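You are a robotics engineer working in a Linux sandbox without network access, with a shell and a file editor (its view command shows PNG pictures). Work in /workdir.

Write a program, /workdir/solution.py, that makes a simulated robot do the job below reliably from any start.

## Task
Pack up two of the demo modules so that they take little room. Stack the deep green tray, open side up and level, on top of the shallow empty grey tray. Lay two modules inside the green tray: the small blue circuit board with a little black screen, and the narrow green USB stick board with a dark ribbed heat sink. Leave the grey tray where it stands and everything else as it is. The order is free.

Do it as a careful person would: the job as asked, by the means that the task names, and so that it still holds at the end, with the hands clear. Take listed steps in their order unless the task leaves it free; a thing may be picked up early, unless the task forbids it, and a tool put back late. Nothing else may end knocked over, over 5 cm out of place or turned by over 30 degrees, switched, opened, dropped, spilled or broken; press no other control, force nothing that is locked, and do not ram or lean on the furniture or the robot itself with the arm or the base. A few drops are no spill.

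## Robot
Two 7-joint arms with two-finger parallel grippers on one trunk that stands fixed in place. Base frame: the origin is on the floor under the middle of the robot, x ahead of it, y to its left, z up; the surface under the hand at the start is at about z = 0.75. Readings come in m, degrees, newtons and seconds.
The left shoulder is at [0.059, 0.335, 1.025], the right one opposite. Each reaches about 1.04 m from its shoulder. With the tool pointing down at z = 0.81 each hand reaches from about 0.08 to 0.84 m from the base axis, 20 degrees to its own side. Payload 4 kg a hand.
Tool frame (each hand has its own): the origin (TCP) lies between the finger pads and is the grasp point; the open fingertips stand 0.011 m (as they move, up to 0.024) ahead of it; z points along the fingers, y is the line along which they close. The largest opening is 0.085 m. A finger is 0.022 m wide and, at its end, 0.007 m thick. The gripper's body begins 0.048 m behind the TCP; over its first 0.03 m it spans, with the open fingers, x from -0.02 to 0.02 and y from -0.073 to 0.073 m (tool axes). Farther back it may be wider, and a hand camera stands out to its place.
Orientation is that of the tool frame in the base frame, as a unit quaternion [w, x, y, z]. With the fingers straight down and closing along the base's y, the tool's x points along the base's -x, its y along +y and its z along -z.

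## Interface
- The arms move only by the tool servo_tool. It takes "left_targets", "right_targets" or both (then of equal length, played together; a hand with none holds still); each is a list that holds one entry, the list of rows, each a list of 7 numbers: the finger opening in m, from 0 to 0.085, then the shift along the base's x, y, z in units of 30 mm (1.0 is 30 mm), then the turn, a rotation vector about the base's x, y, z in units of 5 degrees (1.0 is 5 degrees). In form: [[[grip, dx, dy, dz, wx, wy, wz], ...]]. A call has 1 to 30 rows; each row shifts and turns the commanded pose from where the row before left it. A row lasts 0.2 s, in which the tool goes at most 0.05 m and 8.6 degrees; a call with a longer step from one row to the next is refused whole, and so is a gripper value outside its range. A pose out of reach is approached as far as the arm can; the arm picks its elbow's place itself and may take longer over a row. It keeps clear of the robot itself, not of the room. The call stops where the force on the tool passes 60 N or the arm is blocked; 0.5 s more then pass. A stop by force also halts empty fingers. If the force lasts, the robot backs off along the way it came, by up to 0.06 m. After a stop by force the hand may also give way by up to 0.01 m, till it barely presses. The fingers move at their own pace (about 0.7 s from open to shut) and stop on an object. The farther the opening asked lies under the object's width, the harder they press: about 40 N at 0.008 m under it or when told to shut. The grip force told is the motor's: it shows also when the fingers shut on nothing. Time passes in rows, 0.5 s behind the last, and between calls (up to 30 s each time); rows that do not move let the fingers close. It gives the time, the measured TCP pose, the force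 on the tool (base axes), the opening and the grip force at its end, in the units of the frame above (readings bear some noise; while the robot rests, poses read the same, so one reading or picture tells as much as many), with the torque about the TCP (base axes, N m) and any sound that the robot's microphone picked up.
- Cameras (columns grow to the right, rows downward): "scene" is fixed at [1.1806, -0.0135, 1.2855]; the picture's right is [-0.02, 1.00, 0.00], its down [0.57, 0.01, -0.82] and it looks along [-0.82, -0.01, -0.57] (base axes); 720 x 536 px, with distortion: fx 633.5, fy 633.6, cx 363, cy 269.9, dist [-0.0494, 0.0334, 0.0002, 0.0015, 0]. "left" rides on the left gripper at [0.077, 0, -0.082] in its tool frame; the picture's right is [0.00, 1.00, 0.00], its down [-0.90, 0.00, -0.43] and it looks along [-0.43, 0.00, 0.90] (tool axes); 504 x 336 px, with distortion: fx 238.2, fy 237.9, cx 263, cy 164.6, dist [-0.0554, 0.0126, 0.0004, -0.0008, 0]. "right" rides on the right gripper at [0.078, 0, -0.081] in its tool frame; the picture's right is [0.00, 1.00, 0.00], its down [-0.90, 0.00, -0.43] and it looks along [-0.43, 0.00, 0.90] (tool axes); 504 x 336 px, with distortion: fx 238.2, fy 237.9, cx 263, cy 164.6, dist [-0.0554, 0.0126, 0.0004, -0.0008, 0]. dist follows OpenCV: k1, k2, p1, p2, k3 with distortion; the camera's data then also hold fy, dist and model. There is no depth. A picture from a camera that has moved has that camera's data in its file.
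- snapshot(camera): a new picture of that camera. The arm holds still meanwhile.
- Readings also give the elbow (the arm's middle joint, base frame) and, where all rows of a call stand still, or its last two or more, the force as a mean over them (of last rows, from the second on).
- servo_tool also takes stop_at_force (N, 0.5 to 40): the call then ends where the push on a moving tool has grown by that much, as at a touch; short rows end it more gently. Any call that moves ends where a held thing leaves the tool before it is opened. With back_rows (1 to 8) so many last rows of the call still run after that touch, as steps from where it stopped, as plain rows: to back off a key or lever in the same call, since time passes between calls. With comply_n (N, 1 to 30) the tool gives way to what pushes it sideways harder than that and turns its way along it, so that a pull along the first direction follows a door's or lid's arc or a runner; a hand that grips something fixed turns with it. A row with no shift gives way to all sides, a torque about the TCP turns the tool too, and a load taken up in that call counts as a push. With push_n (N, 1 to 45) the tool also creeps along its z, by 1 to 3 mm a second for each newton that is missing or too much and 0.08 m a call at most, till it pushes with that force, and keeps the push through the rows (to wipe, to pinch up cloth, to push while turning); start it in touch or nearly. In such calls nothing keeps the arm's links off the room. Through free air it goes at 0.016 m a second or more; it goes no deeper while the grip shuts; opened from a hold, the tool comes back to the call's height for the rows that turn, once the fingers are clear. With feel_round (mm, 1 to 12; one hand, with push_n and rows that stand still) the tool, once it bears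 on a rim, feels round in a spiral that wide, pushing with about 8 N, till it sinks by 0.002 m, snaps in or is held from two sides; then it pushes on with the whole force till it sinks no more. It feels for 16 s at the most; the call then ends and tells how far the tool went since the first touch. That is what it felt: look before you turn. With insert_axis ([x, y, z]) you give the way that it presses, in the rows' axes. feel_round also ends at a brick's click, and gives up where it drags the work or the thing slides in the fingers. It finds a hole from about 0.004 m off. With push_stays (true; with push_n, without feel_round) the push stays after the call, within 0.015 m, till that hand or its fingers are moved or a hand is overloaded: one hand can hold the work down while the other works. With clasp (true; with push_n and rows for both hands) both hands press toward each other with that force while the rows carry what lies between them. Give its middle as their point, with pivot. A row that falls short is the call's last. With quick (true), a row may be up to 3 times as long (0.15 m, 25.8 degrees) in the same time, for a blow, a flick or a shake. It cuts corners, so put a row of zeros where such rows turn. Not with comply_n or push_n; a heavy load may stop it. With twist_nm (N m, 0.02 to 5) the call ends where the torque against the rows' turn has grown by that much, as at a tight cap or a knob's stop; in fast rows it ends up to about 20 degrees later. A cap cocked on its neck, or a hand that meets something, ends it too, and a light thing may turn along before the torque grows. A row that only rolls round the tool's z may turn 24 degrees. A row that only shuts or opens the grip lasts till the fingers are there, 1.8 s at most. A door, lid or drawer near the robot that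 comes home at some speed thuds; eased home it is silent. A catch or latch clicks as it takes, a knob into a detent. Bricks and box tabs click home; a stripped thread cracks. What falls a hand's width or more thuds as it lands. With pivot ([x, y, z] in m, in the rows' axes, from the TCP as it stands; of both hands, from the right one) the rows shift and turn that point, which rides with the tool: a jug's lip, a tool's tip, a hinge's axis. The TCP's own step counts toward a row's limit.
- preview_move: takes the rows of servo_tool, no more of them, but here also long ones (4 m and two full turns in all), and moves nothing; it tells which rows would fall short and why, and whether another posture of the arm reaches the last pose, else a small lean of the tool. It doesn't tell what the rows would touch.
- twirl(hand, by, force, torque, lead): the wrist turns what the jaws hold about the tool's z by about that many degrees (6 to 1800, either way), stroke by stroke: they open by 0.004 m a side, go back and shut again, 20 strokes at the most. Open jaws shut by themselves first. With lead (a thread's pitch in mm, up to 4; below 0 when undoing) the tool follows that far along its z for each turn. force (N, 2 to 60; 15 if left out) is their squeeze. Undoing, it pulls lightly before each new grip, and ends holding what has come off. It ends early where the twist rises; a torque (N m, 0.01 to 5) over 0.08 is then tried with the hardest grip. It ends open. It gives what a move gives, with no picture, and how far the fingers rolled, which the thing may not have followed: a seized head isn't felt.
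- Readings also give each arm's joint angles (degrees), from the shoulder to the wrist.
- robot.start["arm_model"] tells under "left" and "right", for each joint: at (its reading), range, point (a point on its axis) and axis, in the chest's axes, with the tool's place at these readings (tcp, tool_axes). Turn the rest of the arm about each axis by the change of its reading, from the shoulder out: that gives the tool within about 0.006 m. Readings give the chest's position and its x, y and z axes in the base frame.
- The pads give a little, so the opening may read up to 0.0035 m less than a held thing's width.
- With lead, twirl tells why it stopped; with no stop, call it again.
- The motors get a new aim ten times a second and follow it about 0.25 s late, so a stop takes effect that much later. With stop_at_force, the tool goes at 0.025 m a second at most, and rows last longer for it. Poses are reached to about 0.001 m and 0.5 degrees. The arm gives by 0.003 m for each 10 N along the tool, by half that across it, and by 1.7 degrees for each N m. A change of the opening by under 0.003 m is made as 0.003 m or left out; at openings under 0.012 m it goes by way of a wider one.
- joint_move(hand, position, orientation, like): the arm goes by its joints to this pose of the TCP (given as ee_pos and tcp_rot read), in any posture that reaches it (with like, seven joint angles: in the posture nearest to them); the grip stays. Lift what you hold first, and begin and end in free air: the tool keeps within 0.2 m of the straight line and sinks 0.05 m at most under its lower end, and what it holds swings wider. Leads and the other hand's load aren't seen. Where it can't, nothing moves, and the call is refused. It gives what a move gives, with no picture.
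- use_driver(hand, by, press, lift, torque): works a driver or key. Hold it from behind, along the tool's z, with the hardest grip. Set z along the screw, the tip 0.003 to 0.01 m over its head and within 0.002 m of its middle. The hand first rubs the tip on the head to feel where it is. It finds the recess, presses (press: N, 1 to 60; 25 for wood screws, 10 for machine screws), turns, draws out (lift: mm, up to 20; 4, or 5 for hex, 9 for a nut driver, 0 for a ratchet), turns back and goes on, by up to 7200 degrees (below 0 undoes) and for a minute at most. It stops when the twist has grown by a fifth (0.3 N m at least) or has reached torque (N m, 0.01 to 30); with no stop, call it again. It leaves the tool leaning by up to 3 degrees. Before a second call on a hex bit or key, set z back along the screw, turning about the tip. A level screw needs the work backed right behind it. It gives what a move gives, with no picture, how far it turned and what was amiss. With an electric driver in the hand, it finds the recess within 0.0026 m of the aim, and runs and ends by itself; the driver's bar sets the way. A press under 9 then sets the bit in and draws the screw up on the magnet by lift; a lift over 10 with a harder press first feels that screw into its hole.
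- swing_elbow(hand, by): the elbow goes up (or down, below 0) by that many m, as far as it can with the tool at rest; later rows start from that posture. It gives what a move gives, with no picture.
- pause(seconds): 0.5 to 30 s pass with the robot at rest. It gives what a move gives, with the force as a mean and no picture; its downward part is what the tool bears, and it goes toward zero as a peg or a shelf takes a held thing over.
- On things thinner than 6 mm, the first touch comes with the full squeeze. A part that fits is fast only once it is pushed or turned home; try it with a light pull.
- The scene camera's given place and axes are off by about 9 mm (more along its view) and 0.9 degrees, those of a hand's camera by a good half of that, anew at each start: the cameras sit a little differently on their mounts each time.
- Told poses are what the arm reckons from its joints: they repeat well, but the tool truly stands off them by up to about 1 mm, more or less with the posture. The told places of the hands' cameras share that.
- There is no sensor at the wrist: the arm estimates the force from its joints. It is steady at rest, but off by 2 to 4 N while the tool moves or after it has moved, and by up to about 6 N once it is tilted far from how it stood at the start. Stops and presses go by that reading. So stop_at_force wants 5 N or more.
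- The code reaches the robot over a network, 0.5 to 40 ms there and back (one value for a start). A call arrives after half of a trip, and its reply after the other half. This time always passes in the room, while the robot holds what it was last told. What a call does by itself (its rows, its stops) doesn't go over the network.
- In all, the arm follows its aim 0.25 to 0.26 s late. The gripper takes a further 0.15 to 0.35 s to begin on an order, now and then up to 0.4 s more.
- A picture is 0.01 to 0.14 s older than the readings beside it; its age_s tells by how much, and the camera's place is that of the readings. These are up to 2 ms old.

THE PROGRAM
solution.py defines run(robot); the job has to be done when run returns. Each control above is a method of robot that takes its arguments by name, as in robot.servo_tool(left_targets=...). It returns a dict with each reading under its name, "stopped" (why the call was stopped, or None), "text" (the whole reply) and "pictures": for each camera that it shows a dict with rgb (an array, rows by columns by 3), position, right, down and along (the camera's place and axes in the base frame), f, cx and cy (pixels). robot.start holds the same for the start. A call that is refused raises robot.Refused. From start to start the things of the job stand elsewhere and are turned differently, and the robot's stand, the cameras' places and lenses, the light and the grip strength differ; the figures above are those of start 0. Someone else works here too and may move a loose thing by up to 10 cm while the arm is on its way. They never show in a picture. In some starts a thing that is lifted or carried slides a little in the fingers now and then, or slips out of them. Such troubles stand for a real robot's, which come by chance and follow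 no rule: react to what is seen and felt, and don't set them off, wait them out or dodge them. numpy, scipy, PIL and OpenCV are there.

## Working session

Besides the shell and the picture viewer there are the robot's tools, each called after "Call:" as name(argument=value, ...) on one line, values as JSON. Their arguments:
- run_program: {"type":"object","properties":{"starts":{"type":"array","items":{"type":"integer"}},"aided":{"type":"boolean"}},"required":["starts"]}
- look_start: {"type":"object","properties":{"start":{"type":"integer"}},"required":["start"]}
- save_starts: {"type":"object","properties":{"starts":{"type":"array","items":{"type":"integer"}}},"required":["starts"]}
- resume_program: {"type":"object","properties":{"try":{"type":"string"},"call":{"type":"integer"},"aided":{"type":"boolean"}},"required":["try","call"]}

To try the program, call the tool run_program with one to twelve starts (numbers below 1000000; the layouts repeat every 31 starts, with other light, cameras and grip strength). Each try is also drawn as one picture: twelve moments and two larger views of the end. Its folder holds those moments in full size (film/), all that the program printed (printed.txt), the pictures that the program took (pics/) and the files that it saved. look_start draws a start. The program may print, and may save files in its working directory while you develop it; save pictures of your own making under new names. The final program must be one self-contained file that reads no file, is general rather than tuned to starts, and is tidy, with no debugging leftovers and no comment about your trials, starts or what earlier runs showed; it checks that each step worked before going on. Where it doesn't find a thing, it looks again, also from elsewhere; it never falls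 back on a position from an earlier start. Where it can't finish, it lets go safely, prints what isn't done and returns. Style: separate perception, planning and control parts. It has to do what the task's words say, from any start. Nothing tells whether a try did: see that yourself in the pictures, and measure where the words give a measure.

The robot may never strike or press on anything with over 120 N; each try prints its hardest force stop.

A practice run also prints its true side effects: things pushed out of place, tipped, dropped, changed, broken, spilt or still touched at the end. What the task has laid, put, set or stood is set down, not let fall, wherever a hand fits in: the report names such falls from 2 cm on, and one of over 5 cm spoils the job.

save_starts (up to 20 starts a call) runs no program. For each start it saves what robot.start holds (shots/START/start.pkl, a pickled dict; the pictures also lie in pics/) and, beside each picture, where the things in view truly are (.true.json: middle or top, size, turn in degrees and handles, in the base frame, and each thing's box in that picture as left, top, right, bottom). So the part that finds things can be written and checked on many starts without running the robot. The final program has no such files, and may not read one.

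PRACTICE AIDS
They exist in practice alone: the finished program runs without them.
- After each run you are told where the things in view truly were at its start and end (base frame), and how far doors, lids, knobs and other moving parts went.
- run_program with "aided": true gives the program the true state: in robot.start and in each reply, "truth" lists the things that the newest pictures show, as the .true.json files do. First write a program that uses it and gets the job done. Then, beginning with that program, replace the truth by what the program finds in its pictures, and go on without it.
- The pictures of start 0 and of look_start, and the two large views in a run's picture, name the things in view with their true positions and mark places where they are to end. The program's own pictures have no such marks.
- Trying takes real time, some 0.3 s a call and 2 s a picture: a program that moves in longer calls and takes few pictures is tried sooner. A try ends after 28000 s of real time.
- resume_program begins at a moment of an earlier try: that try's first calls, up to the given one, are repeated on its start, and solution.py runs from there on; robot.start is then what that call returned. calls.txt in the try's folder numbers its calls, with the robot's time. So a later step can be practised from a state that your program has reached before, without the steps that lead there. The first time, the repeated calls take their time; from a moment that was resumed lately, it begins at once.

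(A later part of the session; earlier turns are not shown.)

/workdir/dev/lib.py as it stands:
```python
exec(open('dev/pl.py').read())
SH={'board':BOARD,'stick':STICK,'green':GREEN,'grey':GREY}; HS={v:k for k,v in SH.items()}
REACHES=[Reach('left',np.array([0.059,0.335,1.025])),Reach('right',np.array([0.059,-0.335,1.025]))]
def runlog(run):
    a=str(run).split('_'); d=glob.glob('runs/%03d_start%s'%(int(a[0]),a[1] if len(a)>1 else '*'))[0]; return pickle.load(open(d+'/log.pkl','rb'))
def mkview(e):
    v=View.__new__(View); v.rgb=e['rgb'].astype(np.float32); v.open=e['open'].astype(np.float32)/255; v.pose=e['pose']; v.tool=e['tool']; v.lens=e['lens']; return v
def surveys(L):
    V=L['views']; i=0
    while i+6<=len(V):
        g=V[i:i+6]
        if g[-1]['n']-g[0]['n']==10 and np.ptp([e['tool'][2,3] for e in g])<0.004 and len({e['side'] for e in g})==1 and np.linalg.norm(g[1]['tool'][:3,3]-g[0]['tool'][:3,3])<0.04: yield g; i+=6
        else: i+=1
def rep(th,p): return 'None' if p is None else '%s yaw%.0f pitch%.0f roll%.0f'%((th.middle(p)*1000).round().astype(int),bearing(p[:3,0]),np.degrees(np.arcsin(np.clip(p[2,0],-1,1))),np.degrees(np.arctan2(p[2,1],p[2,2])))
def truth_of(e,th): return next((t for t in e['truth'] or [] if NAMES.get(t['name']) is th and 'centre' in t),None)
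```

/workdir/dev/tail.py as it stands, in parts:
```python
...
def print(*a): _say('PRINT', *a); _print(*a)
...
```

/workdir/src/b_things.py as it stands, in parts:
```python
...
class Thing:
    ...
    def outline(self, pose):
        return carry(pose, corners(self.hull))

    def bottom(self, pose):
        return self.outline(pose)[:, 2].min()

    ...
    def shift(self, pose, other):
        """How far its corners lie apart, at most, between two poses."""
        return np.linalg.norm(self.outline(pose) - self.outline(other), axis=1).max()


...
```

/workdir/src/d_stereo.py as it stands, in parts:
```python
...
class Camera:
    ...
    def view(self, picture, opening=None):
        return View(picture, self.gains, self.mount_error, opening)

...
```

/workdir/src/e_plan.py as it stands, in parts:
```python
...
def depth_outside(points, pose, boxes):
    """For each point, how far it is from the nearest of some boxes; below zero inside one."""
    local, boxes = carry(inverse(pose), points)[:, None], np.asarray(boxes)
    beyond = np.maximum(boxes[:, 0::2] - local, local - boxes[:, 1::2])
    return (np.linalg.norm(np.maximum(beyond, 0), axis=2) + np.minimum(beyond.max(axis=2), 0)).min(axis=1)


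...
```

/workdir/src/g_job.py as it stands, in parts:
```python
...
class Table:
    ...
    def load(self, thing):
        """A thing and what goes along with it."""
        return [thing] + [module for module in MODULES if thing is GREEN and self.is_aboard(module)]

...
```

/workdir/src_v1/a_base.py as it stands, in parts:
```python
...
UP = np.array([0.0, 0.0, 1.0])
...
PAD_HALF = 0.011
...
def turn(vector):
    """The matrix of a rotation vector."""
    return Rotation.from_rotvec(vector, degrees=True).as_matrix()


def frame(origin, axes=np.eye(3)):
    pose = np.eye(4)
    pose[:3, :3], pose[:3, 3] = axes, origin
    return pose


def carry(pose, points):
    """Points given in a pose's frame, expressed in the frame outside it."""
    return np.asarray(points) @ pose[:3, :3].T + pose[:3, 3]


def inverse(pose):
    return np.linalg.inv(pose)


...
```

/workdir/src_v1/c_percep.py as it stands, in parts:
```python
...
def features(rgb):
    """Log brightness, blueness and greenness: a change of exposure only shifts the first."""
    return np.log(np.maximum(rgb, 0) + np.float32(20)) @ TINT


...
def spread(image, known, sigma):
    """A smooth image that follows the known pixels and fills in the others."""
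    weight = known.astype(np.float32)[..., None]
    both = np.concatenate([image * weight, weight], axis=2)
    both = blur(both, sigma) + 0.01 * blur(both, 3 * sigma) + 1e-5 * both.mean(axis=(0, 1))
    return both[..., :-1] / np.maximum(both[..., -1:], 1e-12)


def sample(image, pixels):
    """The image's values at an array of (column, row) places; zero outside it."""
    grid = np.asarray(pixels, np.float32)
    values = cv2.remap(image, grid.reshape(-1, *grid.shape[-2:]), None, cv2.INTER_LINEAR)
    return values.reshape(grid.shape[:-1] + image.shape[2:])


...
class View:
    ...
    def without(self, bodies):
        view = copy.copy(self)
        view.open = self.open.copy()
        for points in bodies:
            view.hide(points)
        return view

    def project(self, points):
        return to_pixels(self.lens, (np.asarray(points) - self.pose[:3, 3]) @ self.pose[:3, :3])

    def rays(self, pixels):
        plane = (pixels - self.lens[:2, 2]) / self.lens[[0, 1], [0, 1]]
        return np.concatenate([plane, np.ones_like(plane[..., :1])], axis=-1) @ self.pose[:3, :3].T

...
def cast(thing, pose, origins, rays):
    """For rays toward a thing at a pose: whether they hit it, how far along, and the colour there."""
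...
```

View /workdir/dev/m1.png

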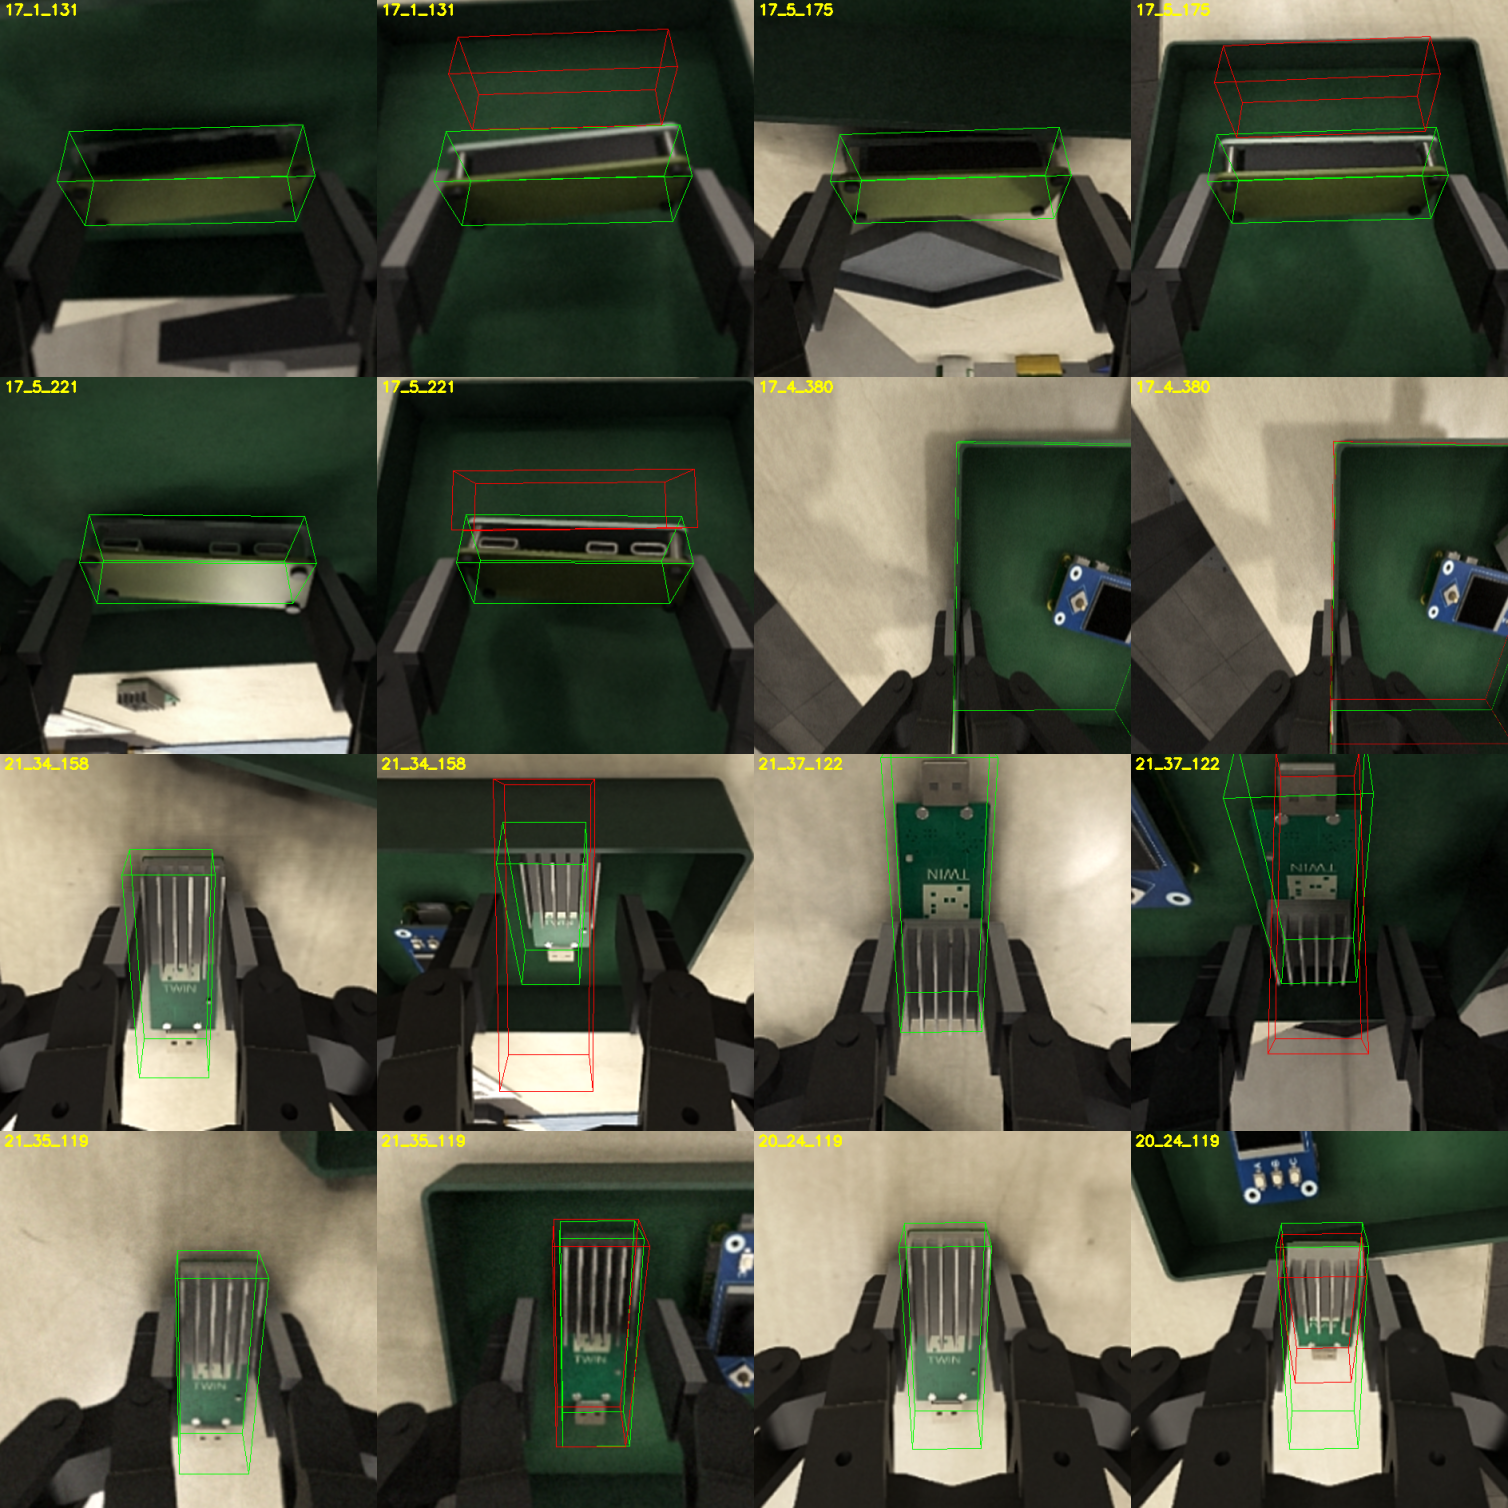

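```bash
cd /workdir && cat > dev/new_slide.py <<'EOF'
def texture(view, sigma):
    shown = view.open > 0.99
    smooth = spread(features(view.rgb), shown, sigma)
    detail = smooth[..., :1] - spread(smooth[..., :1], shown, WIDE * sigma)
    detail /= np.sqrt(spread(detail ** 2, shown, WIDE * sigma) + FLOOR ** 2)
    return np.dstack([DET * detail, smooth * [BRI, CHR, CHR], view.open]).astype(np.float32)

def follow_slide(thing, before, held, after):
    pose, eye = before.tool @ held, before.pose[:3, 3]
    covered = before.open - before.without([thing.outline(pose)]).open
    pixels = np.argwhere(cv2.erode(covered, np.ones((3, 3))) > 0.99)[:, ::-1]
    pixels = np.random.default_rng(0).permutation(pixels)[:1200]
    hit, depth, _ = cast(thing, pose, eye, before.rays(pixels))
    points = carry(inverse(before.tool), eye + before.rays(pixels[hit]) * depth[hit, None])

    def slide(amounts):
        return frame([amounts[0] / 1000, 0, amounts[1] / 1000], turn([0, amounts[2], 0]))

    def matcher(sigma, count):
        old, new = (texture(view, sigma) for view in (before, after))
        pattern = sample(old, pixels[hit][None, :count])[..., :-1]
        def likeness(amounts):
            amounts = np.atleast_2d(amounts)
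            moved = points[:count] @ turn(-amounts[:, 2:] * [0, 1, 0]) + amounts[:, None, [0, 2, 1]] * [0.001, 0, 0.001]
            seen = sample(new, after.project(carry(after.tool, moved)))
            w = seen[..., -1:]
            a, b = (v - CEN * (v * w).sum(axis=1, keepdims=True) / (w.sum(axis=1, keepdims=True) + 1) for v in (seen[..., :-1], pattern))
            ncc = (w * a * b).sum(axis=(1, 2)) / np.sqrt((w * a * a).sum(axis=(1, 2)) * (w * b * b).sum(axis=(1, 2)) + 1e-6)
            out = np.maximum(np.abs(moved[..., 0]) - PAD_HALF, moved[..., 2] - 0.024).min(axis=1)
            return ncc - HID * (1 - w.mean(axis=(1, 2))) - PRI * np.linalg.norm(amounts / [20, 10, 30], axis=1) - 50 * np.maximum(out, 0)
        return likeness

    grid = np.array(list(itertools.product(range(-21, 22, 3), range(-6, 22, 3), range(-48, 49, 6))), float)
    coarse, fine = matcher(S1, 400), matcher(S2, None)
    starts = [np.zeros(3), *grid[np.argsort(-coarse(grid))[:4]]]
    best = min((optimize.minimize(lambda x: -fine(x)[0], s, method="Nelder-Mead",
                                  options={"initial_simplex": s + np.eye(4, 3) * [1.5, 1.5, 3], "xatol": 0.2, "fatol": 1e-3}) for s in starts), key=lambda r: r.fun)
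    INFO.update(q=round(float(-best.fun), 2), z=round(float(fine(np.zeros(3))[0]), 2))
    return slide(best.x) @ held if -best.fun > fine(np.zeros(3))[0] + MARGIN else held
HID, PRI, S1, S2, MARGIN = 0.3, 0.03, 2.0, 1.0, 0.04
WIDE, FLOOR, DET, BRI, CHR, CEN = 3, 0.05, 0.3, 0.5, 1, np.array([0, 1, 1, 1])
exec(os.environ.get('P', ''))
EOF
run(){ echo "== $1"; P="$1" python3 dev/t_track.py PAIR | tail -4 | head -3;  P="$1" python3 dev/t_track.py slide | grep start | cut -c1-120; }
(run "" ; run "DET=0;BRI=1;CEN=np.array([0,1,0,0])"; run "BRI=0") > /tmp/a.txt &
(run "CEN=np.array([0,1,0,0])"; run "BRI=0;CHR=2"; run "S1=3;S2=2" ) > /tmp/b.txt; wait; cat /tmp/a.txt /tmp/b.txt
```

```text
== 
board 28 median [ 4.1  1.1 21.6 19.6] 90% [10.1  5.4 30.9 26.7] max [17.9  8.4 32.5 29.1]
stick 28 median [ 7.2  2.2 22.6 19.4] 90% [29.1 21.9 36.4 30.2] max [64.1 30.6 41.9 37.4]
green 28 median [40.1 10.6 19.9 19.5] 90% [58.  20.3 24.7 24.2] max [65.2 27.  27.2 26.7]
013_start13 137 green true [0. 0. 0.] got [ 0. -1.  2.] err 4 bottom -2 (0) {'q': 0.61, 'z': 0.56}  795) y3 l0 E(-2 -0 -
016_start16 361 green true [ 0.  0. -0.] got [ 0. -6.  1.] err 7 bottom 4 (0) {'q': 0.55, 'z': 0.44}  832) y30 l0 E(-3 3
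016_start16 363 green true [ 0.  0. -0.] got [ 1. -6.  1.] err 8 bottom 4 (0) {'q': 0.43, 'z': 0.32} 9 797) y72 l0 E(-4 
017_start1 131 board true [ 0.  0. -0.] got [-5.  9. -0.] err 10 bottom -6 (0) {'q': 0.41, 'z': 0.23} ) y56 l105 E(1 -1 
017_start2 88 board true [0. 0. 0.] got [  1.   4. -12.] err 5 bottom -4 (0) {'q': 0.78, 'z': 0.72}  y-63 l179 E(1 -1 -3
017_start4 380 green true [0. 0. 0.] got [ 15.   2. -22.] err 33 bottom -27 (0) {'q': 0.49, 'z': 0.26} 831) y58 l4 E(-2 
017_start4 382 green true [0. 0. 0.] got [ 13.  -0. -18.] err 28 bottom -22 (0) {'q': 0.36, 'z': 0.17}  836) y72 l1 E(-2
017_start5 175 board true [ 0. -0. -0.] got [ 0.  2. -6.] err 5 bottom -3 (0) {'q': 0.47, 'z': 0.36} ) y-8 l105 E(1 1 -2
017_start5 221 board true [-0. -0.  0.] got [-14.  26.  30.] err 29 bottom -23 (0) {'q': 0.33, 'z': -0.01} -8 l105 E(-1 
020_start20 136 green true [ 0.  0. -0.] got [ 0. -3.  3.] err 8 bottom -1 (0) {'q': 0.78, 'z': 0.73} 28 795) y-2 l0 E(2
020_start20 138 green true [ 0.  0. -0.] got [ 0. -3.  4.] err 8 bottom -1 (0) {'q': 0.73, 'z': 0.65}  796) y-73 l0 E(0 
020_start23 132 stick true [ 0.  0. -0.] got [-0.  3. -1.] err 3 bottom -3 (0) {'q': 0.74, 'z': 0.58} 8 795) y136 l1 E(1
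020_start24 119 stick true [ 0.  0. -0.] got [-9.  9. 22.] err 32 bottom -31 (0) {'q': 0.61, 'z': 0.05} 796) y84 l1 E(-1
021_start35 169 green true [ 0.  0. -0.] got [-1. -5.  6.] err 13 bottom -3 (0) {'q': 0.71, 'z': 0.64}  -1 795) y6 l0 E(
021_start35 171 green true [ 0.  0. -0.] got [-1. -5.  6.] err 13 bottom -3 (0) {'q': 0.64, 'z': 0.55}  797) y-48 l1 E(0
021_start36 170 green true [ 0.  0. -0.] got [ 4. -1. -6.] err 9 bottom -6 (0) {'q': 0.55, 'z': 0.5} 796) y132 l1 E(2 -0
== DET=0;BRI=1;CEN=np.array([0,1,0,0])
board 28 median [ 5.   1.3 21.6 19.6] 90% [10.   5.1 30.9 26.7] max [18.3  8.5 32.5 29.1]
stick 28 median [ 8.   3.4 22.6 19.4] 90% [24.5 22.4 36.4 30.2] max [68.2 33.2 41.9 37.4]
green 28 median [26.4  6.9 19.9 19.5] 90% [61.7 31.5 24.7 24.2] max [69.9 40.8 27.2 26.7]
013_start11 136 green true [0. 0. 0.] got [-1. -3.  5.] err 10 bottom -4 (0) {'q': 0.84, 'z': 0.77}  793) y70 l0 E(0 -1 
013_start11 138 green true [0. 0. 0.] got [-1. -3.  5.] err 10 bottom -3 (0) {'q': 0.82, 'z': 0.73} 794) y61 l0 E(-1 -1 
013_start13 135 green true [0. 0. 0.] got [ 0. -4.  4.] err 9 bottom -2 (0) {'q': 0.87, 'z': 0.77}  794) y49 l0 E(-2 -1 
013_start13 137 green true [0. 0. 0.] got [ 0. -4.  4.] err 9 bottom -2 (0) {'q': 0.78, 'z': 0.69}  795) y3 l0 E(-2 -0 -
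013_start25 164 green true [-0. -0.  0.] got [ 4. -4. -7.] err 14 bottom -6 (0) {'q': 0.77, 'z': 0.71} 795) y79 l0 E(-3 
013_start25 166 green true [-0. -0.  0.] got [ 3. -4. -7.] err 13 bottom -5 (0) {'q': 0.73, 'z': 0.64} 796) y126 l0 E(-3
013_start28 136 green true [ 0.  0. -0.] got [ 0. -4.  5.] err 12 bottom -3 (0) {'q': 0.84, 'z': 0.72}  794) y84 l0 E(-0
013_start28 138 green true [ 0.  0. -0.] got [ 0. -4.  5.] err 12 bottom -3 (0) {'q': 0.78, 'z': 0.67}  797) y54 l0 E(-2
013_start30 131 green true [-0.  0.  0.] got [ 3. -3. -6.] err 12 bottom -4 (0) {'q': 0.84, 'z': 0.79} 5 795) y85 l0 E(0
013_start30 133 green true [-0.  0.  0.] got [ 3. -3. -5.] err 11 bottom -3 (0) {'q': 0.79, 'z': 0.72}  141 796) y8 l0 E
013_start8 167 green true [ 0.  0. -0.] got [ 5. -4. -7.] err 15 bottom -5 (0) {'q': 0.8, 'z': 0.71}  797) y3 l0 E(-0 -1
013_start8 169 green true [ 0.  0. -0.] got [ 5. -4. -7.] err 15 bottom -5 (0) {'q': 0.8, 'z': 0.69}  798) y7 l0 E(-1 -1
016_start16 361 green true [ 0.  0. -0.] got [ 1. -5.  5.] err 12 bottom -2 (0) {'q': 0.84, 'z': 0.67}  832) y30 l0 E(-3
016_start16 363 green true [ 0.  0. -0.] got [-1. -5.  7.] err 14 bottom -5 (0) {'q': 0.73, 'z': 0.57} 9 797) y72 l0 E(-
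017_start1 131 board true [ 0.  0. -0.] got [ 28.  11. -24.] err 30 bottom -25 (0) {'q': 0.5, 'z': 0.29} ) y56 l105 E(1 
017_start1 311 green true [0. 0. 0.] got [-0. -4.  4.] err 9 bottom -2 (0) {'q': 0.88, 'z': 0.78} 0 794) y58 l0 E(-2 -2 
017_start4 380 green true [0. 0. 0.] got [ 17.   7. -36.] err 50 bottom -44 (0) {'q': 0.74, 'z': 0.52} 831) y58 l4 E(-2 
017_start4 382 green true [0. 0. 0.] got [-15.  14.  14.] err 34 bottom -25 (0) {'q': 0.74, 'z': 0.42}  836) y72 l1 E(-2
017_start5 175 board true [ 0. -0. -0.] got [-16.  29.  36.] err 32 bottom -25 (0) {'q': 0.56, 'z': 0.37} ) y-8 l105 E(1
017_start5 221 board true [-0. -0.  0.] got [12.  5. 32.] err 31 bottom -16 (0) {'q': 0.55, 'z': 0.05} -8 l105 E(-1 -2 -
017_start7 284 green true [0. 0. 0.] got [ 1. -2. -2.] err 5 bottom -1 (0) {'q': 0.88, 'z': 0.84} 6 794) y9 l0 E(-2 -1 -
017_start7 317 green true [ 0. -0. -0.] got [ 0. -3.  2.] err 5 bottom 0 (0) {'q': 0.83, 'z': 0.78} 46 796) y-24 l0 E(2 
018_start9 344 green true [ 0.  0. -0.] got [ 0. -4.  4.] err 10 bottom -2 (0) {'q': 0.86, 'z': 0.77} -37 796) y63 l0 E(
018_start9 346 green true [ 0.  0. -0.] got [ 0. -4.  4.] err 10 bottom -2 (0) {'q': 0.83, 'z': 0.75} 60 795) y10 l0 E(4
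019_start12 169 green true [ 0. -0.  0.] got [ 3. -3. -6.] err 12 bottom -5 (0) {'q': 0.83, 'z': 0.74}  795) y78 l0 E(-1
019_start12 171 green true [ 0. -0.  0.] got [ 1. -4.  3.] err 9 bottom -0 (0) {'q': 0.79, 'z': 0.71} 97) y100 l0 E(-2 -
019_start14 150 green true [0. 0. 0.] got [ 3. -3. -6.] err 12 bottom -4 (0) {'q': 0.85, 'z': 0.75} 79 795) y72 l0 E(1 -
019_start14 152 green true [0. 0. 0.] got [ 4. -3. -6.] err 12 bottom -4 (0) {'q': 0.84, 'z': 0.73} 6 796) y62 l0 E(2 -2
019_start17 135 green true [0. 0. 0.] got [ 0. -3.  4.] err 9 bottom -2 (0) {'q': 0.84, 'z': 0.77}  795) y86 l0 E(-1 1 -
019_start17 137 green true [0. 0. 0.] got [ 0. -3.  4.] err 9 bottom -2 (0) {'q': 0.76, 'z': 0.68}  796) y135 l0 E(-0 -1
019_start9 165 green true [0. 0. 0.] got [ 2. -3. -6.] err 11 bottom -5 (0) {'q': 0.86, 'z': 0.79} -36 795) y62 l0 E(4 1
019_start9 167 green true [0. 0. 0.] got [ 2. -3. -6.] err 11 bottom -5 (0) {'q': 0.83, 'z': 0.76} 61 795) y10 l0 E(3 -1
020_start18 246 green true [-0.  0. -0.] got [ 4. -3. -7.] err 14 bottom -6 (0) {'q': 0.82, 'z': 0.75} 5 795) y59 l0 E(-
020_start18 248 green true [-0.  0. -0.] got [ 4. -3. -7.] err 13 bottom -6 (0) {'q': 0.79, 'z': 0.71} 9 796) y55 l0 E(-
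020_start19 135 green true [-0.  0. -0.] got [ 0. -4.  5.] err 10 bottom -2 (0) {'q': 0.81, 'z': 0.73}  795) y36 l0 E(-1
020_start19 137 green true [-0.  0. -0.] got [ 0. -4.  5.] err 10 bottom -2 (0) {'q': 0.76, 'z': 0.66} 1 796) y6 l0 E(-1
020_start20 136 green true [ 0.  0. -0.] got [ 0. -4.  4.] err 9 bottom -1 (0) {'q': 0.88, 'z': 0.78} 28 795) y-2 l0 E(2
020_start20 138 green true [ 0.  0. -0.] got [ 1. -4.  4.] err 9 bottom -2 (0) {'q': 0.84, 'z': 0.74}  796) y-73 l0 E(0 
020_start22 137 green true [0. 0. 0.] got [ 2. -2. -4.] err 8 bottom -4 (0) {'q': 0.9, 'z': 0.85} 5 795) y7 l0 E(-0 0 -1
020_start22 139 green true [0. 0. 0.] got [ 2. -2. -4.] err 7 bottom -3 (0) {'q': 0.88, 'z': 0.83} 6 797) y3 l0 E(1 -0 -
020_start23 178 green true [ 0. -0. -0.] got [ 3. -3. -7.] err 12 bottom -6 (0) {'q': 0.76, 'z': 0.7}  795) y82 l0 E(-2 
020_start24 119 stick true [ 0.  0. -0.] got [-12.  10.  24.] err 35 bottom -34 (0) {'q': 0.72, 'z': 0.22} 796) y84 l1 E
020_start24 211 green true [0. 0. 0.] got [ 4. -3. -8.] err 15 bottom -8 (0) {'q': 0.84, 'z': 0.73} 5 795) y94 l0 E(-1 1
020_start24 213 green true [0. 0. 0.] got [ 4. -3. -8.] err 15 bottom -7 (0) {'q': 0.83, 'z': 0.71} 52 796) y81 l0 E(0 2
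020_start26 135 green true [ 0. -0.  0.] got [ 2. -3. -5.] err 9 bottom -3 (0) {'q': 0.88, 'z': 0.81} -75 840) y4 l0 E(-
020_start26 137 green true [ 0. -0.  0.] got [ 2. -3. -5.] err 10 bottom -3 (0) {'q': 0.86, 'z': 0.79} 62 840) y20 l1 E(
021_start34 202 green true [-0.  0. -0.] got [ 1. -5.  5.] err 12 bottom -1 (0) {'q': 0.81, 'z': 0.69}  797) y79 l0 E(0 
021_start34 204 green true [-0.  0. -0.] got [ 1. -5.  5.] err 12 bottom -1 (0) {'q': 0.79, 'z': 0.67} 798) y61 l0 E(-1 
021_start35 169 green true [ 0.  0. -0.] got [-1. -5.  5.] err 12 bottom -2 (0) {'q': 0.87, 'z': 0.7}  -1 795) y6 l0 E(1
021_start35 171 green true [ 0.  0. -0.] got [-0. -5.  6.] err 12 bottom -2 (0) {'q': 0.82, 'z': 0.63}  797) y-48 l1 E(0
021_start36 168 green true [ 0.  0. -0.] got [ 3. -3. -6.] err 12 bottom -5 (0) {'q': 0.81, 'z': 0.75} 9 795) y82 l0 E(0
021_start36 170 green true [ 0.  0. -0.] got [ 4. -3. -7.] err 14 bottom -6 (0) {'q': 0.75, 'z': 0.66} 796) y132 l1 E(2 
021_start37 168 green true [-0.  0. -0.] got [ 0. -3.  4.] err 9 bottom -2 (0) {'q': 0.84, 'z': 0.78}  794) y38 l0 E(-0 
021_start37 170 green true [-0.  0. -0.] got [ 0. -3.  4.] err 8 bottom -2 (0) {'q': 0.8, 'z': 0.73} 8 795) y61 l0 E(0 -
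== BRI=0
board 28 median [ 4.2  0.9 21.6 19.6] 90% [10.1  5.4 30.9 26.7] max [18.1  8.3 32.5 29.1]
stick 28 median [ 7.8  2.1 22.6 19.4] 90% [30.6 23.4 36.4 30.2] max [65.8 28.9 41.9 37.4]
green 28 median [44.4 12.2 19.9 19.5] 90% [57.2 23.7 24.7 24.2] max [74.6 33.1 27.2 26.7]
013_start13 137 green true [0. 0. 0.] got [ 0. -1.  2.] err 4 bottom -2 (0) {'q': 0.61, 'z': 0.55}  795) y3 l0 E(-2 -0 -
016_start16 361 green true [ 0.  0. -0.] got [ 0. -6.  1.] err 7 bottom 4 (0) {'q': 0.51, 'z': 0.38}  832) y30 l0 E(-3 3
016_start16 363 green true [ 0.  0. -0.] got [ 1. -6. -2.] err 8 bottom 4 (0) {'q': 0.45, 'z': 0.31} 9 797) y72 l0 E(-4 
017_start1 131 board true [ 0.  0. -0.] got [-4.  8. -0.] err 9 bottom -5 (0) {'q': 0.69, 'z': 0.5} ) y56 l105 E(1 -1 -2
017_start2 88 board true [0. 0. 0.] got [  1.   4. -12.] err 5 bottom -4 (0) {'q': 0.65, 'z': 0.58}  y-63 l179 E(1 -1 -3
017_start4 380 green true [0. 0. 0.] got [ 15.   2. -22.] err 33 bottom -27 (0) {'q': 0.5, 'z': 0.22} 831) y58 l4 E(-2 1
017_start4 382 green true [0. 0. 0.] got [ 0. -5.  9.] err 18 bottom -0 (0) {'q': 0.5, 'z': 0.22}  836) y72 l1 E(-2 1 -9
017_start5 175 board true [ 0. -0. -0.] got [-0.  2. -5.] err 4 bottom -3 (0) {'q': 0.74, 'z': 0.61} ) y-8 l105 E(1 1 -2
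017_start5 221 board true [-0. -0.  0.] got [-2.  4. -5.] err 7 bottom -4 (0) {'q': 0.35, 'z': 0.21} -8 l105 E(-1 -2 -6)
020_start20 138 green true [ 0.  0. -0.] got [ 0. -4.  4.] err 8 bottom -1 (0) {'q': 0.71, 'z': 0.62}  796) y-73 l0 E(0 
020_start23 132 stick true [ 0.  0. -0.] got [-0.  3. -1.] err 4 bottom -4 (0) {'q': 0.76, 'z': 0.59} 8 795) y136 l1 E(1
020_start24 119 stick true [ 0.  0. -0.] got [-9.  9. 22.] err 32 bottom -31 (0) {'q': 0.64, 'z': 0.03} 796) y84 l1 E(-1
021_start35 171 green true [ 0.  0. -0.] got [-1. -5.  6.] err 13 bottom -3 (0) {'q': 0.59, 'z': 0.54}  797) y-48 l1 E(0
021_start36 170 green true [ 0.  0. -0.] got [ 3.  0. -2.] err 4 bottom -2 (0) {'q': 0.52, 'z': 0.44} 796) y132 l1 E(2 -
== CEN=np.array([0,1,0,0])
board 28 median [ 4.   1.1 21.6 19.6] 90% [10.1  5.4 30.9 26.7] max [17.9  8.4 32.5 29.1]
stick 28 median [ 8.5  2.5 22.6 19.4] 90% [28.9 20.3 36.4 30.2] max [58.3 27.8 41.9 37.4]
green 28 median [43.5  9.6 19.9 19.5] 90% [56.6 19.6 24.7 24.2] max [65.1 24.4 27.2 26.7]
013_start11 136 green true [0. 0. 0.] got [-0. -3.  5.] err 10 bottom -3 (0) {'q': 0.81, 'z': 0.74}  793) y70 l0 E(0 -1 
013_start11 138 green true [0. 0. 0.] got [-0. -3.  5.] err 10 bottom -3 (0) {'q': 0.81, 'z': 0.72} 794) y61 l0 E(-1 -1 
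013_start13 135 green true [0. 0. 0.] got [ 0. -4.  4.] err 9 bottom -2 (0) {'q': 0.81, 'z': 0.73}  794) y49 l0 E(-2 -1 
013_start13 137 green true [0. 0. 0.] got [ 5. -2. -9.] err 15 bottom -10 (0) {'q': 0.77, 'z': 0.68}  795) y3 l0 E(-2 -0
013_start25 164 green true [-0. -0.  0.] got [ 1. -5.  4.] err 11 bottom -1 (0) {'q': 0.75, 'z': 0.66} 795) y79 l0 E(-3 
013_start25 166 green true [-0. -0.  0.] got [ 1. -5.  5.] err 11 bottom -1 (0) {'q': 0.72, 'z': 0.61} 796) y126 l0 E(-3
013_start28 136 green true [ 0.  0. -0.] got [-0. -4.  6.] err 12 bottom -3 (0) {'q': 0.81, 'z': 0.7}  794) y84 l0 E(-0 
013_start28 138 green true [ 0.  0. -0.] got [-0. -4.  6.] err 13 bottom -4 (0) {'q': 0.78, 'z': 0.66}  797) y54 l0 E(-2
013_start8 167 green true [ 0.  0. -0.] got [ 6. -4. -9.] err 16 bottom -8 (0) {'q': 0.8, 'z': 0.69}  797) y3 l0 E(-0 -1
013_start8 169 green true [ 0.  0. -0.] got [ 5. -4. -9.] err 16 bottom -7 (0) {'q': 0.8, 'z': 0.67}  798) y7 l0 E(-1 -1
016_start16 361 green true [ 0.  0. -0.] got [ 0. -6.  1.] err 8 bottom 4 (0) {'q': 0.82, 'z': 0.61}  832) y30 l0 E(-3 3
016_start16 363 green true [ 0.  0. -0.] got [ 0. -6.  1.] err 7 bottom 4 (0) {'q': 0.78, 'z': 0.57} 9 797) y72 l0 E(-4 
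017_start1 131 board true [ 0.  0. -0.] got [-4.  8. -0.] err 9 bottom -5 (0) {'q': 0.67, 'z': 0.58} ) y56 l105 E(1 -1 -
017_start1 311 green true [0. 0. 0.] got [-0. -4.  4.] err 9 bottom -1 (0) {'q': 0.83, 'z': 0.75} 0 794) y58 l0 E(-2 -2 
017_start4 380 green true [0. 0. 0.] got [ 0. -6.  5.] err 13 bottom 5 (0) {'q': 0.76, 'z': 0.53} 831) y58 l4 E(-2 1 -10
017_start4 382 green true [0. 0. 0.] got [ 0. -6.  5.] err 13 bottom 5 (0) {'q': 0.74, 'z': 0.5}  836) y72 l1 E(-2 1 -9)
017_start5 175 board true [ 0. -0. -0.] got [-0.  2. -5.] err 4 bottom -3 (0) {'q': 0.69, 'z': 0.63} ) y-8 l105 E(1 1 -2
017_start5 221 board true [-0. -0.  0.] got [-12.  22.  31.] err 25 bottom -21 (0) {'q': 0.5, 'z': 0.33} -8 l105 E(-1 -2
018_start9 344 green true [ 0.  0. -0.] got [ 0. -4.  4.] err 10 bottom -2 (0) {'q': 0.82, 'z': 0.75} -37 796) y63 l0 E(
018_start9 346 green true [ 0.  0. -0.] got [ 0. -4.  4.] err 10 bottom -2 (0) {'q': 0.8, 'z': 0.72} 60 795) y10 l0 E(4 
019_start12 169 green true [ 0. -0.  0.] got [ 4. -3. -6.] err 12 bottom -5 (0) {'q': 0.82, 'z': 0.72}  795) y78 l0 E(-1
019_start12 171 green true [ 0. -0.  0.] got [ 3. -3. -6.] err 12 bottom -5 (0) {'q': 0.79, 'z': 0.69} 97) y100 l0 E(-2 
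019_start14 150 green true [0. 0. 0.] got [ 5. -3. -7.] err 13 bottom -6 (0) {'q': 0.81, 'z': 0.72} 79 795) y72 l0 E(1 -
019_start14 152 green true [0. 0. 0.] got [ 5. -3. -6.] err 12 bottom -4 (0) {'q': 0.8, 'z': 0.7} 6 796) y62 l0 E(2 -2 -
019_start17 135 green true [0. 0. 0.] got [ 3. -3. -6.] err 11 bottom -4 (0) {'q': 0.79, 'z': 0.73}  795) y86 l0 E(-1 1 
019_start17 137 green true [0. 0. 0.] got [ 4. -3. -6.] err 11 bottom -4 (0) {'q': 0.77, 'z': 0.68}  796) y135 l0 E(-0 -
019_start9 165 green true [0. 0. 0.] got [ 3. -3. -6.] err 11 bottom -5 (0) {'q': 0.83, 'z': 0.77} -36 795) y62 l0 E(4 1
019_start9 167 green true [0. 0. 0.] got [ 3. -3. -6.] err 11 bottom -5 (0) {'q': 0.81, 'z': 0.73} 61 795) y10 l0 E(3 -1
020_start18 246 green true [-0.  0. -0.] got [ 3. -3. -7.] err 13 bottom -5 (0) {'q': 0.78, 'z': 0.72} 5 795) y59 l0 E(-
020_start18 248 green true [-0.  0. -0.] got [ 3. -3. -7.] err 13 bottom -5 (0) {'q': 0.76, 'z': 0.68} 9 796) y55 l0 E(-
020_start19 135 green true [-0.  0. -0.] got [ 0. -4.  5.] err 10 bottom -2 (0) {'q': 0.76, 'z': 0.67}  795) y36 l0 E(-1
020_start19 137 green true [-0.  0. -0.] got [ 0. -4.  5.] err 11 bottom -3 (0) {'q': 0.73, 'z': 0.63} 1 796) y6 l0 E(-1
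020_start20 136 green true [ 0.  0. -0.] got [ 1. -4.  3.] err 8 bottom -1 (0) {'q': 0.87, 'z': 0.76} 28 795) y-2 l0 E(2
020_start20 138 green true [ 0.  0. -0.] got [ 0. -4.  3.] err 8 bottom -1 (0) {'q': 0.84, 'z': 0.72}  796) y-73 l0 E(0 
020_start22 137 green true [0. 0. 0.] got [ 3. -2. -5.] err 9 bottom -5 (0) {'q': 0.87, 'z': 0.82} 5 795) y7 l0 E(-0 0 -
020_start22 139 green true [0. 0. 0.] got [ 3. -2. -5.] err 9 bottom -5 (0) {'q': 0.86, 'z': 0.8} 6 797) y3 l0 E(1 -0 -0
020_start23 132 stick true [ 0.  0. -0.] got [ 0.  3. -1.] err 3 bottom -3 (0) {'q': 0.77, 'z': 0.64} 8 795) y136 l1 E(1
020_start23 178 green true [ 0. -0. -0.] got [ 3. -3. -6.] err 11 bottom -4 (0) {'q': 0.75, 'z': 0.69}  795) y82 l0 E(-2
020_start24 119 stick true [ 0.  0. -0.] got [-9.  9. 22.] err 32 bottom -31 (0) {'q': 0.69, 'z': 0.23} 796) y84 l1 E(-1
020_start24 211 green true [0. 0. 0.] got [ 4. -3. -8.] err 15 bottom -7 (0) {'q': 0.84, 'z': 0.71} 5 795) y94 l0 E(-1 1
020_start24 213 green true [0. 0. 0.] got [ 5. -3. -9.] err 15 bottom -8 (0) {'q': 0.83, 'z': 0.7} 52 796) y81 l0 E(0 2 
020_start26 135 green true [ 0. -0.  0.] got [ 3. -3. -6.] err 11 bottom -4 (0) {'q': 0.87, 'z': 0.8} -75 840) y4 l0 E(-
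020_start26 137 green true [ 0. -0.  0.] got [ 3. -3. -6.] err 11 bottom -4 (0) {'q': 0.85, 'z': 0.79} 62 840) y20 l1 E(
021_start34 202 green true [-0.  0. -0.] got [ 5. -4. -7.] err 15 bottom -5 (0) {'q': 0.79, 'z': 0.67}  797) y79 l0 E(0 
021_start34 204 green true [-0.  0. -0.] got [ 5. -5. -7.] err 15 bottom -5 (0) {'q': 0.78, 'z': 0.65} 798) y61 l0 E(-1 
021_start35 169 green true [ 0.  0. -0.] got [-1. -5.  6.] err 13 bottom -2 (0) {'q': 0.84, 'z': 0.68}  -1 795) y6 l0 E(
021_start35 171 green true [ 0.  0. -0.] got [-1. -5.  6.] err 13 bottom -3 (0) {'q': 0.81, 'z': 0.64}  797) y-48 l1 E(0
021_start36 168 green true [ 0.  0. -0.] got [ 4. -3. -8.] err 14 bottom -7 (0) {'q': 0.78, 'z': 0.73} 9 795) y82 l0 E(0
021_start36 170 green true [ 0.  0. -0.] got [ 5. -3. -9.] err 15 bottom -8 (0) {'q': 0.73, 'z': 0.63} 796) y132 l1 E(2 
021_start37 168 green true [-0.  0. -0.] got [ 3. -3. -6.] err 11 bottom -5 (0) {'q': 0.82, 'z': 0.75}  794) y38 l0 E(-0
021_start37 170 green true [-0.  0. -0.] got [ 3. -3. -6.] err 11 bottom -5 (0) {'q': 0.8, 'z': 0.71} 8 795) y61 l0 E(0 
== BRI=0;CHR=2
board 28 median [ 4.1  1.3 21.6 19.6] 90% [10.2  5.3 30.9 26.7] max [18.2  8.2 32.5 29.1]
stick 28 median [ 5.9  1.9 22.6 19.4] 90% [25.9 21.4 36.4 30.2] max [66.1 25.4 41.9 37.4]
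green 28 median [42.6 11.2 19.9 19.5] 90% [53.7 18.5 24.7 24.2] max [64.3 28.4 27.2 26.7]
013_start11 138 green true [0. 0. 0.] got [-0. -3.  5.] err 10 bottom -3 (0) {'q': 0.75, 'z': 0.7} 794) y61 l0 E(-1 -1 -
013_start13 135 green true [0. 0. 0.] got [ 0. -2.  3.] err 6 bottom -2 (0) {'q': 0.76, 'z': 0.72}  794) y49 l0 E(-2 -1 
013_start13 137 green true [0. 0. 0.] got [ 0. -2.  3.] err 6 bottom -2 (0) {'q': 0.72, 'z': 0.67}  795) y3 l0 E(-2 -0 -
013_start25 166 green true [-0. -0.  0.] got [ 4. -3. -8.] err 14 bottom -7 (0) {'q': 0.63, 'z': 0.59} 796) y126 l0 E(-3
013_start8 167 green true [ 0.  0. -0.] got [ 6. -4. -9.] err 17 bottom -8 (0) {'q': 0.78, 'z': 0.68}  797) y3 l0 E(-0 -
013_start8 169 green true [ 0.  0. -0.] got [ 6. -4. -9.] err 17 bottom -8 (0) {'q': 0.77, 'z': 0.67}  798) y7 l0 E(-1 -
016_start16 361 green true [ 0.  0. -0.] got [-4. -4.  7.] err 14 bottom -5 (0) {'q': 0.67, 'z': 0.54}  832) y30 l0 E(-3
016_start16 363 green true [ 0.  0. -0.] got [-4. -4.  7.] err 14 bottom -5 (0) {'q': 0.61, 'z': 0.49} 9 797) y72 l0 E(-
017_start1 131 board true [ 0.  0. -0.] got [-3.  5. -1.] err 7 bottom -4 (0) {'q': 0.78, 'z': 0.73} ) y56 l105 E(1 -1 -
017_start4 380 green true [0. 0. 0.] got [ 15.   2. -23.] err 33 bottom -28 (0) {'q': 0.65, 'z': 0.36} 831) y58 l4 E(-2 
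017_start4 382 green true [0. 0. 0.] got [ 15.   2. -22.] err 33 bottom -27 (0) {'q': 0.64, 'z': 0.38}  836) y72 l1 E(-2
017_start5 221 board true [-0. -0.  0.] got [-11.  21.  34.] err 25 bottom -21 (0) {'q': 0.42, 'z': 0.35} -8 l105 E(-1 -
019_start12 169 green true [ 0. -0.  0.] got [ 4. -3. -6.] err 12 bottom -5 (0) {'q': 0.74, 'z': 0.7}  795) y78 l0 E(-1 
019_start12 171 green true [ 0. -0.  0.] got [ 3. -3. -6.] err 12 bottom -5 (0) {'q': 0.71, 'z': 0.67} 97) y100 l0 E(-2 
019_start17 137 green true [0. 0. 0.] got [ 3. -3. -6.] err 11 bottom -4 (0) {'q': 0.75, 'z': 0.7}  796) y135 l0 E(-0 -1
020_start19 137 green true [-0.  0. -0.] got [ 0. -4.  5.] err 10 bottom -2 (0) {'q': 0.71, 'z': 0.65} 1 796) y6 l0 E(-1
020_start20 136 green true [ 0.  0. -0.] got [ 0. -4.  3.] err 8 bottom -1 (0) {'q': 0.85, 'z': 0.76} 28 795) y-2 l0 E(2
020_start20 138 green true [ 0.  0. -0.] got [ 0. -4.  3.] err 8 bottom -1 (0) {'q': 0.81, 'z': 0.71}  796) y-73 l0 E(0 
020_start24 119 stick true [ 0.  0. -0.] got [-9. 10. 22.] err 33 bottom -32 (0) {'q': 0.72, 'z': -0.08} 796) y84 l1 E(-
020_start24 211 green true [0. 0. 0.] got [ 5. -3. -8.] err 15 bottom -8 (0) {'q': 0.78, 'z': 0.71} 5 795) y94 l0 E(-1 1
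020_start24 213 green true [0. 0. 0.] got [ 5. -3. -8.] err 15 bottom -8 (0) {'q': 0.75, 'z': 0.68} 52 796) y81 l0 E(0 2
021_start34 202 green true [-0.  0. -0.] got [ 5. -4. -7.] err 14 bottom -4 (0) {'q': 0.72, 'z': 0.67}  797) y79 l0 E(0 
021_start34 204 green true [-0.  0. -0.] got [ 5. -4. -8.] err 15 bottom -6 (0) {'q': 0.69, 'z': 0.64} 798) y61 l0 E(-1 
021_start35 169 green true [ 0.  0. -0.] got [-1. -5.  6.] err 13 bottom -3 (0) {'q': 0.78, 'z': 0.66}  -1 795) y6 l0 E(
021_start35 171 green true [ 0.  0. -0.] got [-1. -5.  6.] err 13 bottom -3 (0) {'q': 0.72, 'z': 0.6}  797) y-48 l1 E(0 
021_start36 170 green true [ 0.  0. -0.] got [ 4. -1. -4.] err 7 bottom -4 (0) {'q': 0.64, 'z': 0.56} 796) y132 l1 E(2 -
== S1=3;S2=2
board 28 median [ 4.2  1.4 21.6 19.6] 90% [10.1  5.2 30.9 26.7] max [18.1  8.4 32.5 29.1]
stick 28 median [10.3  3.1 22.6 19.4] 90% [43.7 24.3 36.4 30.2] max [67.  38.9 41.9 37.4]
green 28 median [44.4 13.6 19.9 19.5] 90% [65.8 27.3 24.7 24.2] max [70.1 40.7 27.2 26.7]
017_start1 131 board true [ 0.  0. -0.] got [-13.  27.  29.] err 31 bottom -25 (0) {'q': 0.43, 'z': 0.22} ) y56 l105 E(1
017_start2 88 board true [0. 0. 0.] got [  2.   5. -17.] err 6 bottom -5 (0) {'q': 0.78, 'z': 0.7}  y-63 l179 E(1 -1 -3)
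017_start4 380 green true [0. 0. 0.] got [ 22.   8. -41.] err 56 bottom -48 (0) {'q': 0.52, 'z': 0.3} 831) y58 l4 E(-2 1
017_start4 382 green true [0. 0. 0.] got [ 18.   6. -37.] err 50 bottom -44 (0) {'q': 0.41, 'z': 0.21}  836) y72 l1 E(-2
017_start5 175 board true [ 0. -0. -0.] got [ 0.  2. -7.] err 5 bottom -3 (0) {'q': 0.47, 'z': 0.37} ) y-8 l105 E(1 1 -2
017_start5 221 board true [-0. -0.  0.] got [-12.  24.  27.] err 27 bottom -22 (0) {'q': 0.49, 'z': -0.11} -8 l105 E(-1 
020_start19 137 green true [-0.  0. -0.] got [-0. -2.  3.] err 5 bottom -2 (0) {'q': 0.67, 'z': 0.63} 1 796) y6 l0 E(-1 
020_start20 136 green true [ 0.  0. -0.] got [ 0. -3.  4.] err 8 bottom -1 (0) {'q': 0.82, 'z': 0.77} 28 795) y-2 l0 E(2
020_start20 138 green true [ 0.  0. -0.] got [ 0. -4.  4.] err 9 bottom -2 (0) {'q': 0.76, 'z': 0.69}  796) y-73 l0 E(0 
020_start24 119 stick true [ 0.  0. -0.] got [-7.  6. 23.] err 30 bottom -28 (0) {'q': 0.61, 'z': -0.01} 796) y84 l1 E(-
021_start35 169 green true [ 0.  0. -0.] got [-0. -5.  5.] err 12 bottom -2 (0) {'q': 0.78, 'z': 0.68}  -1 795) y6 l0 E(
021_start35 171 green true [ 0.  0. -0.] got [-1. -5.  6.] err 13 bottom -2 (0) {'q': 0.69, 'z': 0.59}  797) y-48 l1 E(0
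```

```bash
cd /workdir && python3 - <<'EOF'
s=open('dev/new_slide.py').read()
s=s.replace("""            out = np.maximum(np.abs(moved[..., 0]) - PAD_HALF, moved[..., 2] - 0.024).min(axis=1)
""","""            pad = np.einsum("nij,nj->ni", turn(-amounts[:, 2:] * [0, 1, 0]), UP * 0.012 - amounts[:, [0, 2, 1]] * [0.001, 0, 0.001])
            out = depth_outside(pad, held, [thing.hull]) - 0.012
""")
open('dev/new_slide.py','w').write(s)
EOF
cat > dev/t_track2.py <<'EOF'
exec(open('dev/lib.py').read())
exec(open('dev/new_slide.py').read())
C=pickle.load(open('data/pairs.pkl','rb')); INFO={}
C=[c for i,c in enumerate(C) if c['kind']=='PAIR' or int(c['run'][:3]) in (16,17,20) or i%3==0]
base=dict((k,globals()[k]) for k in 'HID PRI S1 S2 MARGIN WIDE FLOOR DET BRI CHR CEN'.split())
for P in sys.argv[1:]:
    globals().update(base); exec(P); res={}; fp=[]
    for c in C:
        th=SH[c['nm']]; h=follow_slide(th,mkview(c['before']),c['held'],mkview(c['after'])); T=c['before']['tool']
        e=1000*th.shift(h,c['true']); b=1000*abs(th.bottom(T@h)-th.bottom(T@c['true']))
        if c['kind']=='PAIR': res.setdefault(c['nm'],[]).append(b)
        elif e>5: fp.append('%s_%s_%d:%.0f'%(c['run'][1:3],c['run'][9:],c['n'],e))
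    print(P,'|',' '.join('%s %.1f/%.0f/%.0f'%(k,np.median(v),np.percentile(v,85),max(v)) for k,v in res.items()),'| FP',len(fp),' '.join(fp[:9]),flush=True)
EOF
export OMP_NUM_THREADS=1
python3 dev/t_track2.py "pass" "DET=0;BRI=1" "BRI=0" "BRI=0;CHR=2" > /tmp/a.txt &
python3 dev/t_track2.py "DET=0;BRI=1;CHR=2" "DET=0.15;BRI=0.3;CHR=1.5" "DET=0.15;BRI=0.3;CHR=1.5;CEN=np.array([0,1,0,0])" "BRI=0.3;CHR=2;PRI=0.06" > /tmp/b.txt; wait; cat /tmp/a.txt /tmp/b.txt
```

```text
pass | board 2.1/6/8 stick 3.2/18/31 green 1.4/3/3 | FP 5 17_1_131:10 17_4_380:8 17_4_382:7 17_5_221:29 20_24_119:32
DET=0;BRI=1 | board 2.3/6/8 stick 3.5/12/35 green 1.0/2/3 | FP 6 17_1_131:31 17_4_380:7 17_4_382:7 17_5_175:32 17_5_221:25 20_24_119:36
BRI=0 | board 1.3/5/8 stick 4.2/13/29 green 1.3/3/5 | FP 5 17_1_131:9 17_4_380:8 17_4_382:8 17_5_221:7 20_24_119:32
BRI=0;CHR=2 | board 1.9/6/8 stick 1.4/12/25 green 1.3/3/3 | FP 5 17_1_131:7 17_4_380:8 17_4_382:8 17_5_221:25 20_24_119:33
DET=0;BRI=1;CHR=2 | board 2.1/6/8 stick 3.5/12/36 green 1.0/2/3 | FP 6 17_1_131:31 17_4_380:8 17_4_382:7 17_5_175:32 17_5_221:29 20_24_119:38
DET=0.15;BRI=0.3;CHR=1.5 | board 2.0/6/8 stick 1.9/12/25 green 1.1/2/3 | FP 4 17_4_380:8 17_4_382:7 17_5_221:26 20_24_119:34
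DET=0.15;BRI=0.3;CHR=1.5;CEN=np.array([0,1,0,0]) | board 2.1/6/9 stick 3.2/14/29 green 0.9/2/3 | FP 1 20_24_119:33
BRI=0.3;CHR=2;PRI=0.06 | board 2.3/6/8 stick 2.9/14/29 green 1.3/3/3 | FP 4 17_4_380:8 17_4_382:8 17_5_221:23 20_24_119:32
```

```bash
cd /workdir && export OMP_NUM_THREADS=1
python3 dev/t_track2.py "DET=0.15;BRI=0;CHR=1.5;CEN=0" "DET=0.25;BRI=0;CHR=1.5;CEN=0" "DET=0.15;BRI=0;CHR=1.5;CEN=0;S1=1.5;S2=1.5"  > /tmp/a.txt &
python3 dev/t_track2.py "DET=0.1;BRI=0;CHR=1.5;CEN=0" "DET=0.15;BRI=0;CHR=1.5;CEN=0;WIDE=6" "DET=0.15;BRI=0;CHR=1.5;CEN=0;S1=1;S2=1;WIDE=6"  > /tmp/b.txt; wait; cat /tmp/a.txt /tmp/b.txt
```

```text
DET=0.15;BRI=0;CHR=1.5;CEN=0 | board 2.1/6/9 stick 3.6/14/29 green 0.9/2/3 | FP 1 20_24_119:32
DET=0.25;BRI=0;CHR=1.5;CEN=0 | board 1.8/6/8 stick 2.6/14/29 green 1.0/3/3 | FP 1 20_24_119:32
DET=0.15;BRI=0;CHR=1.5;CEN=0;S1=1.5;S2=1.5 | board 2.0/6/9 stick 3.8/19/29 green 0.8/2/3 | FP 1 20_24_119:31
DET=0.1;BRI=0;CHR=1.5;CEN=0 | board 2.0/6/9 stick 4.4/23/30 green 0.9/2/18 | FP 1 20_24_119:33
DET=0.15;BRI=0;CHR=1.5;CEN=0;WIDE=6 | board 2.1/6/9 stick 3.6/15/29 green 0.9/2/3 | FP 1 20_24_119:32
DET=0.15;BRI=0;CHR=1.5;CEN=0;S1=1;S2=1;WIDE=6 | board 2.1/6/9 stick 3.4/14/29 green 0.9/2/3 | FP 1 20_24_119:32
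```

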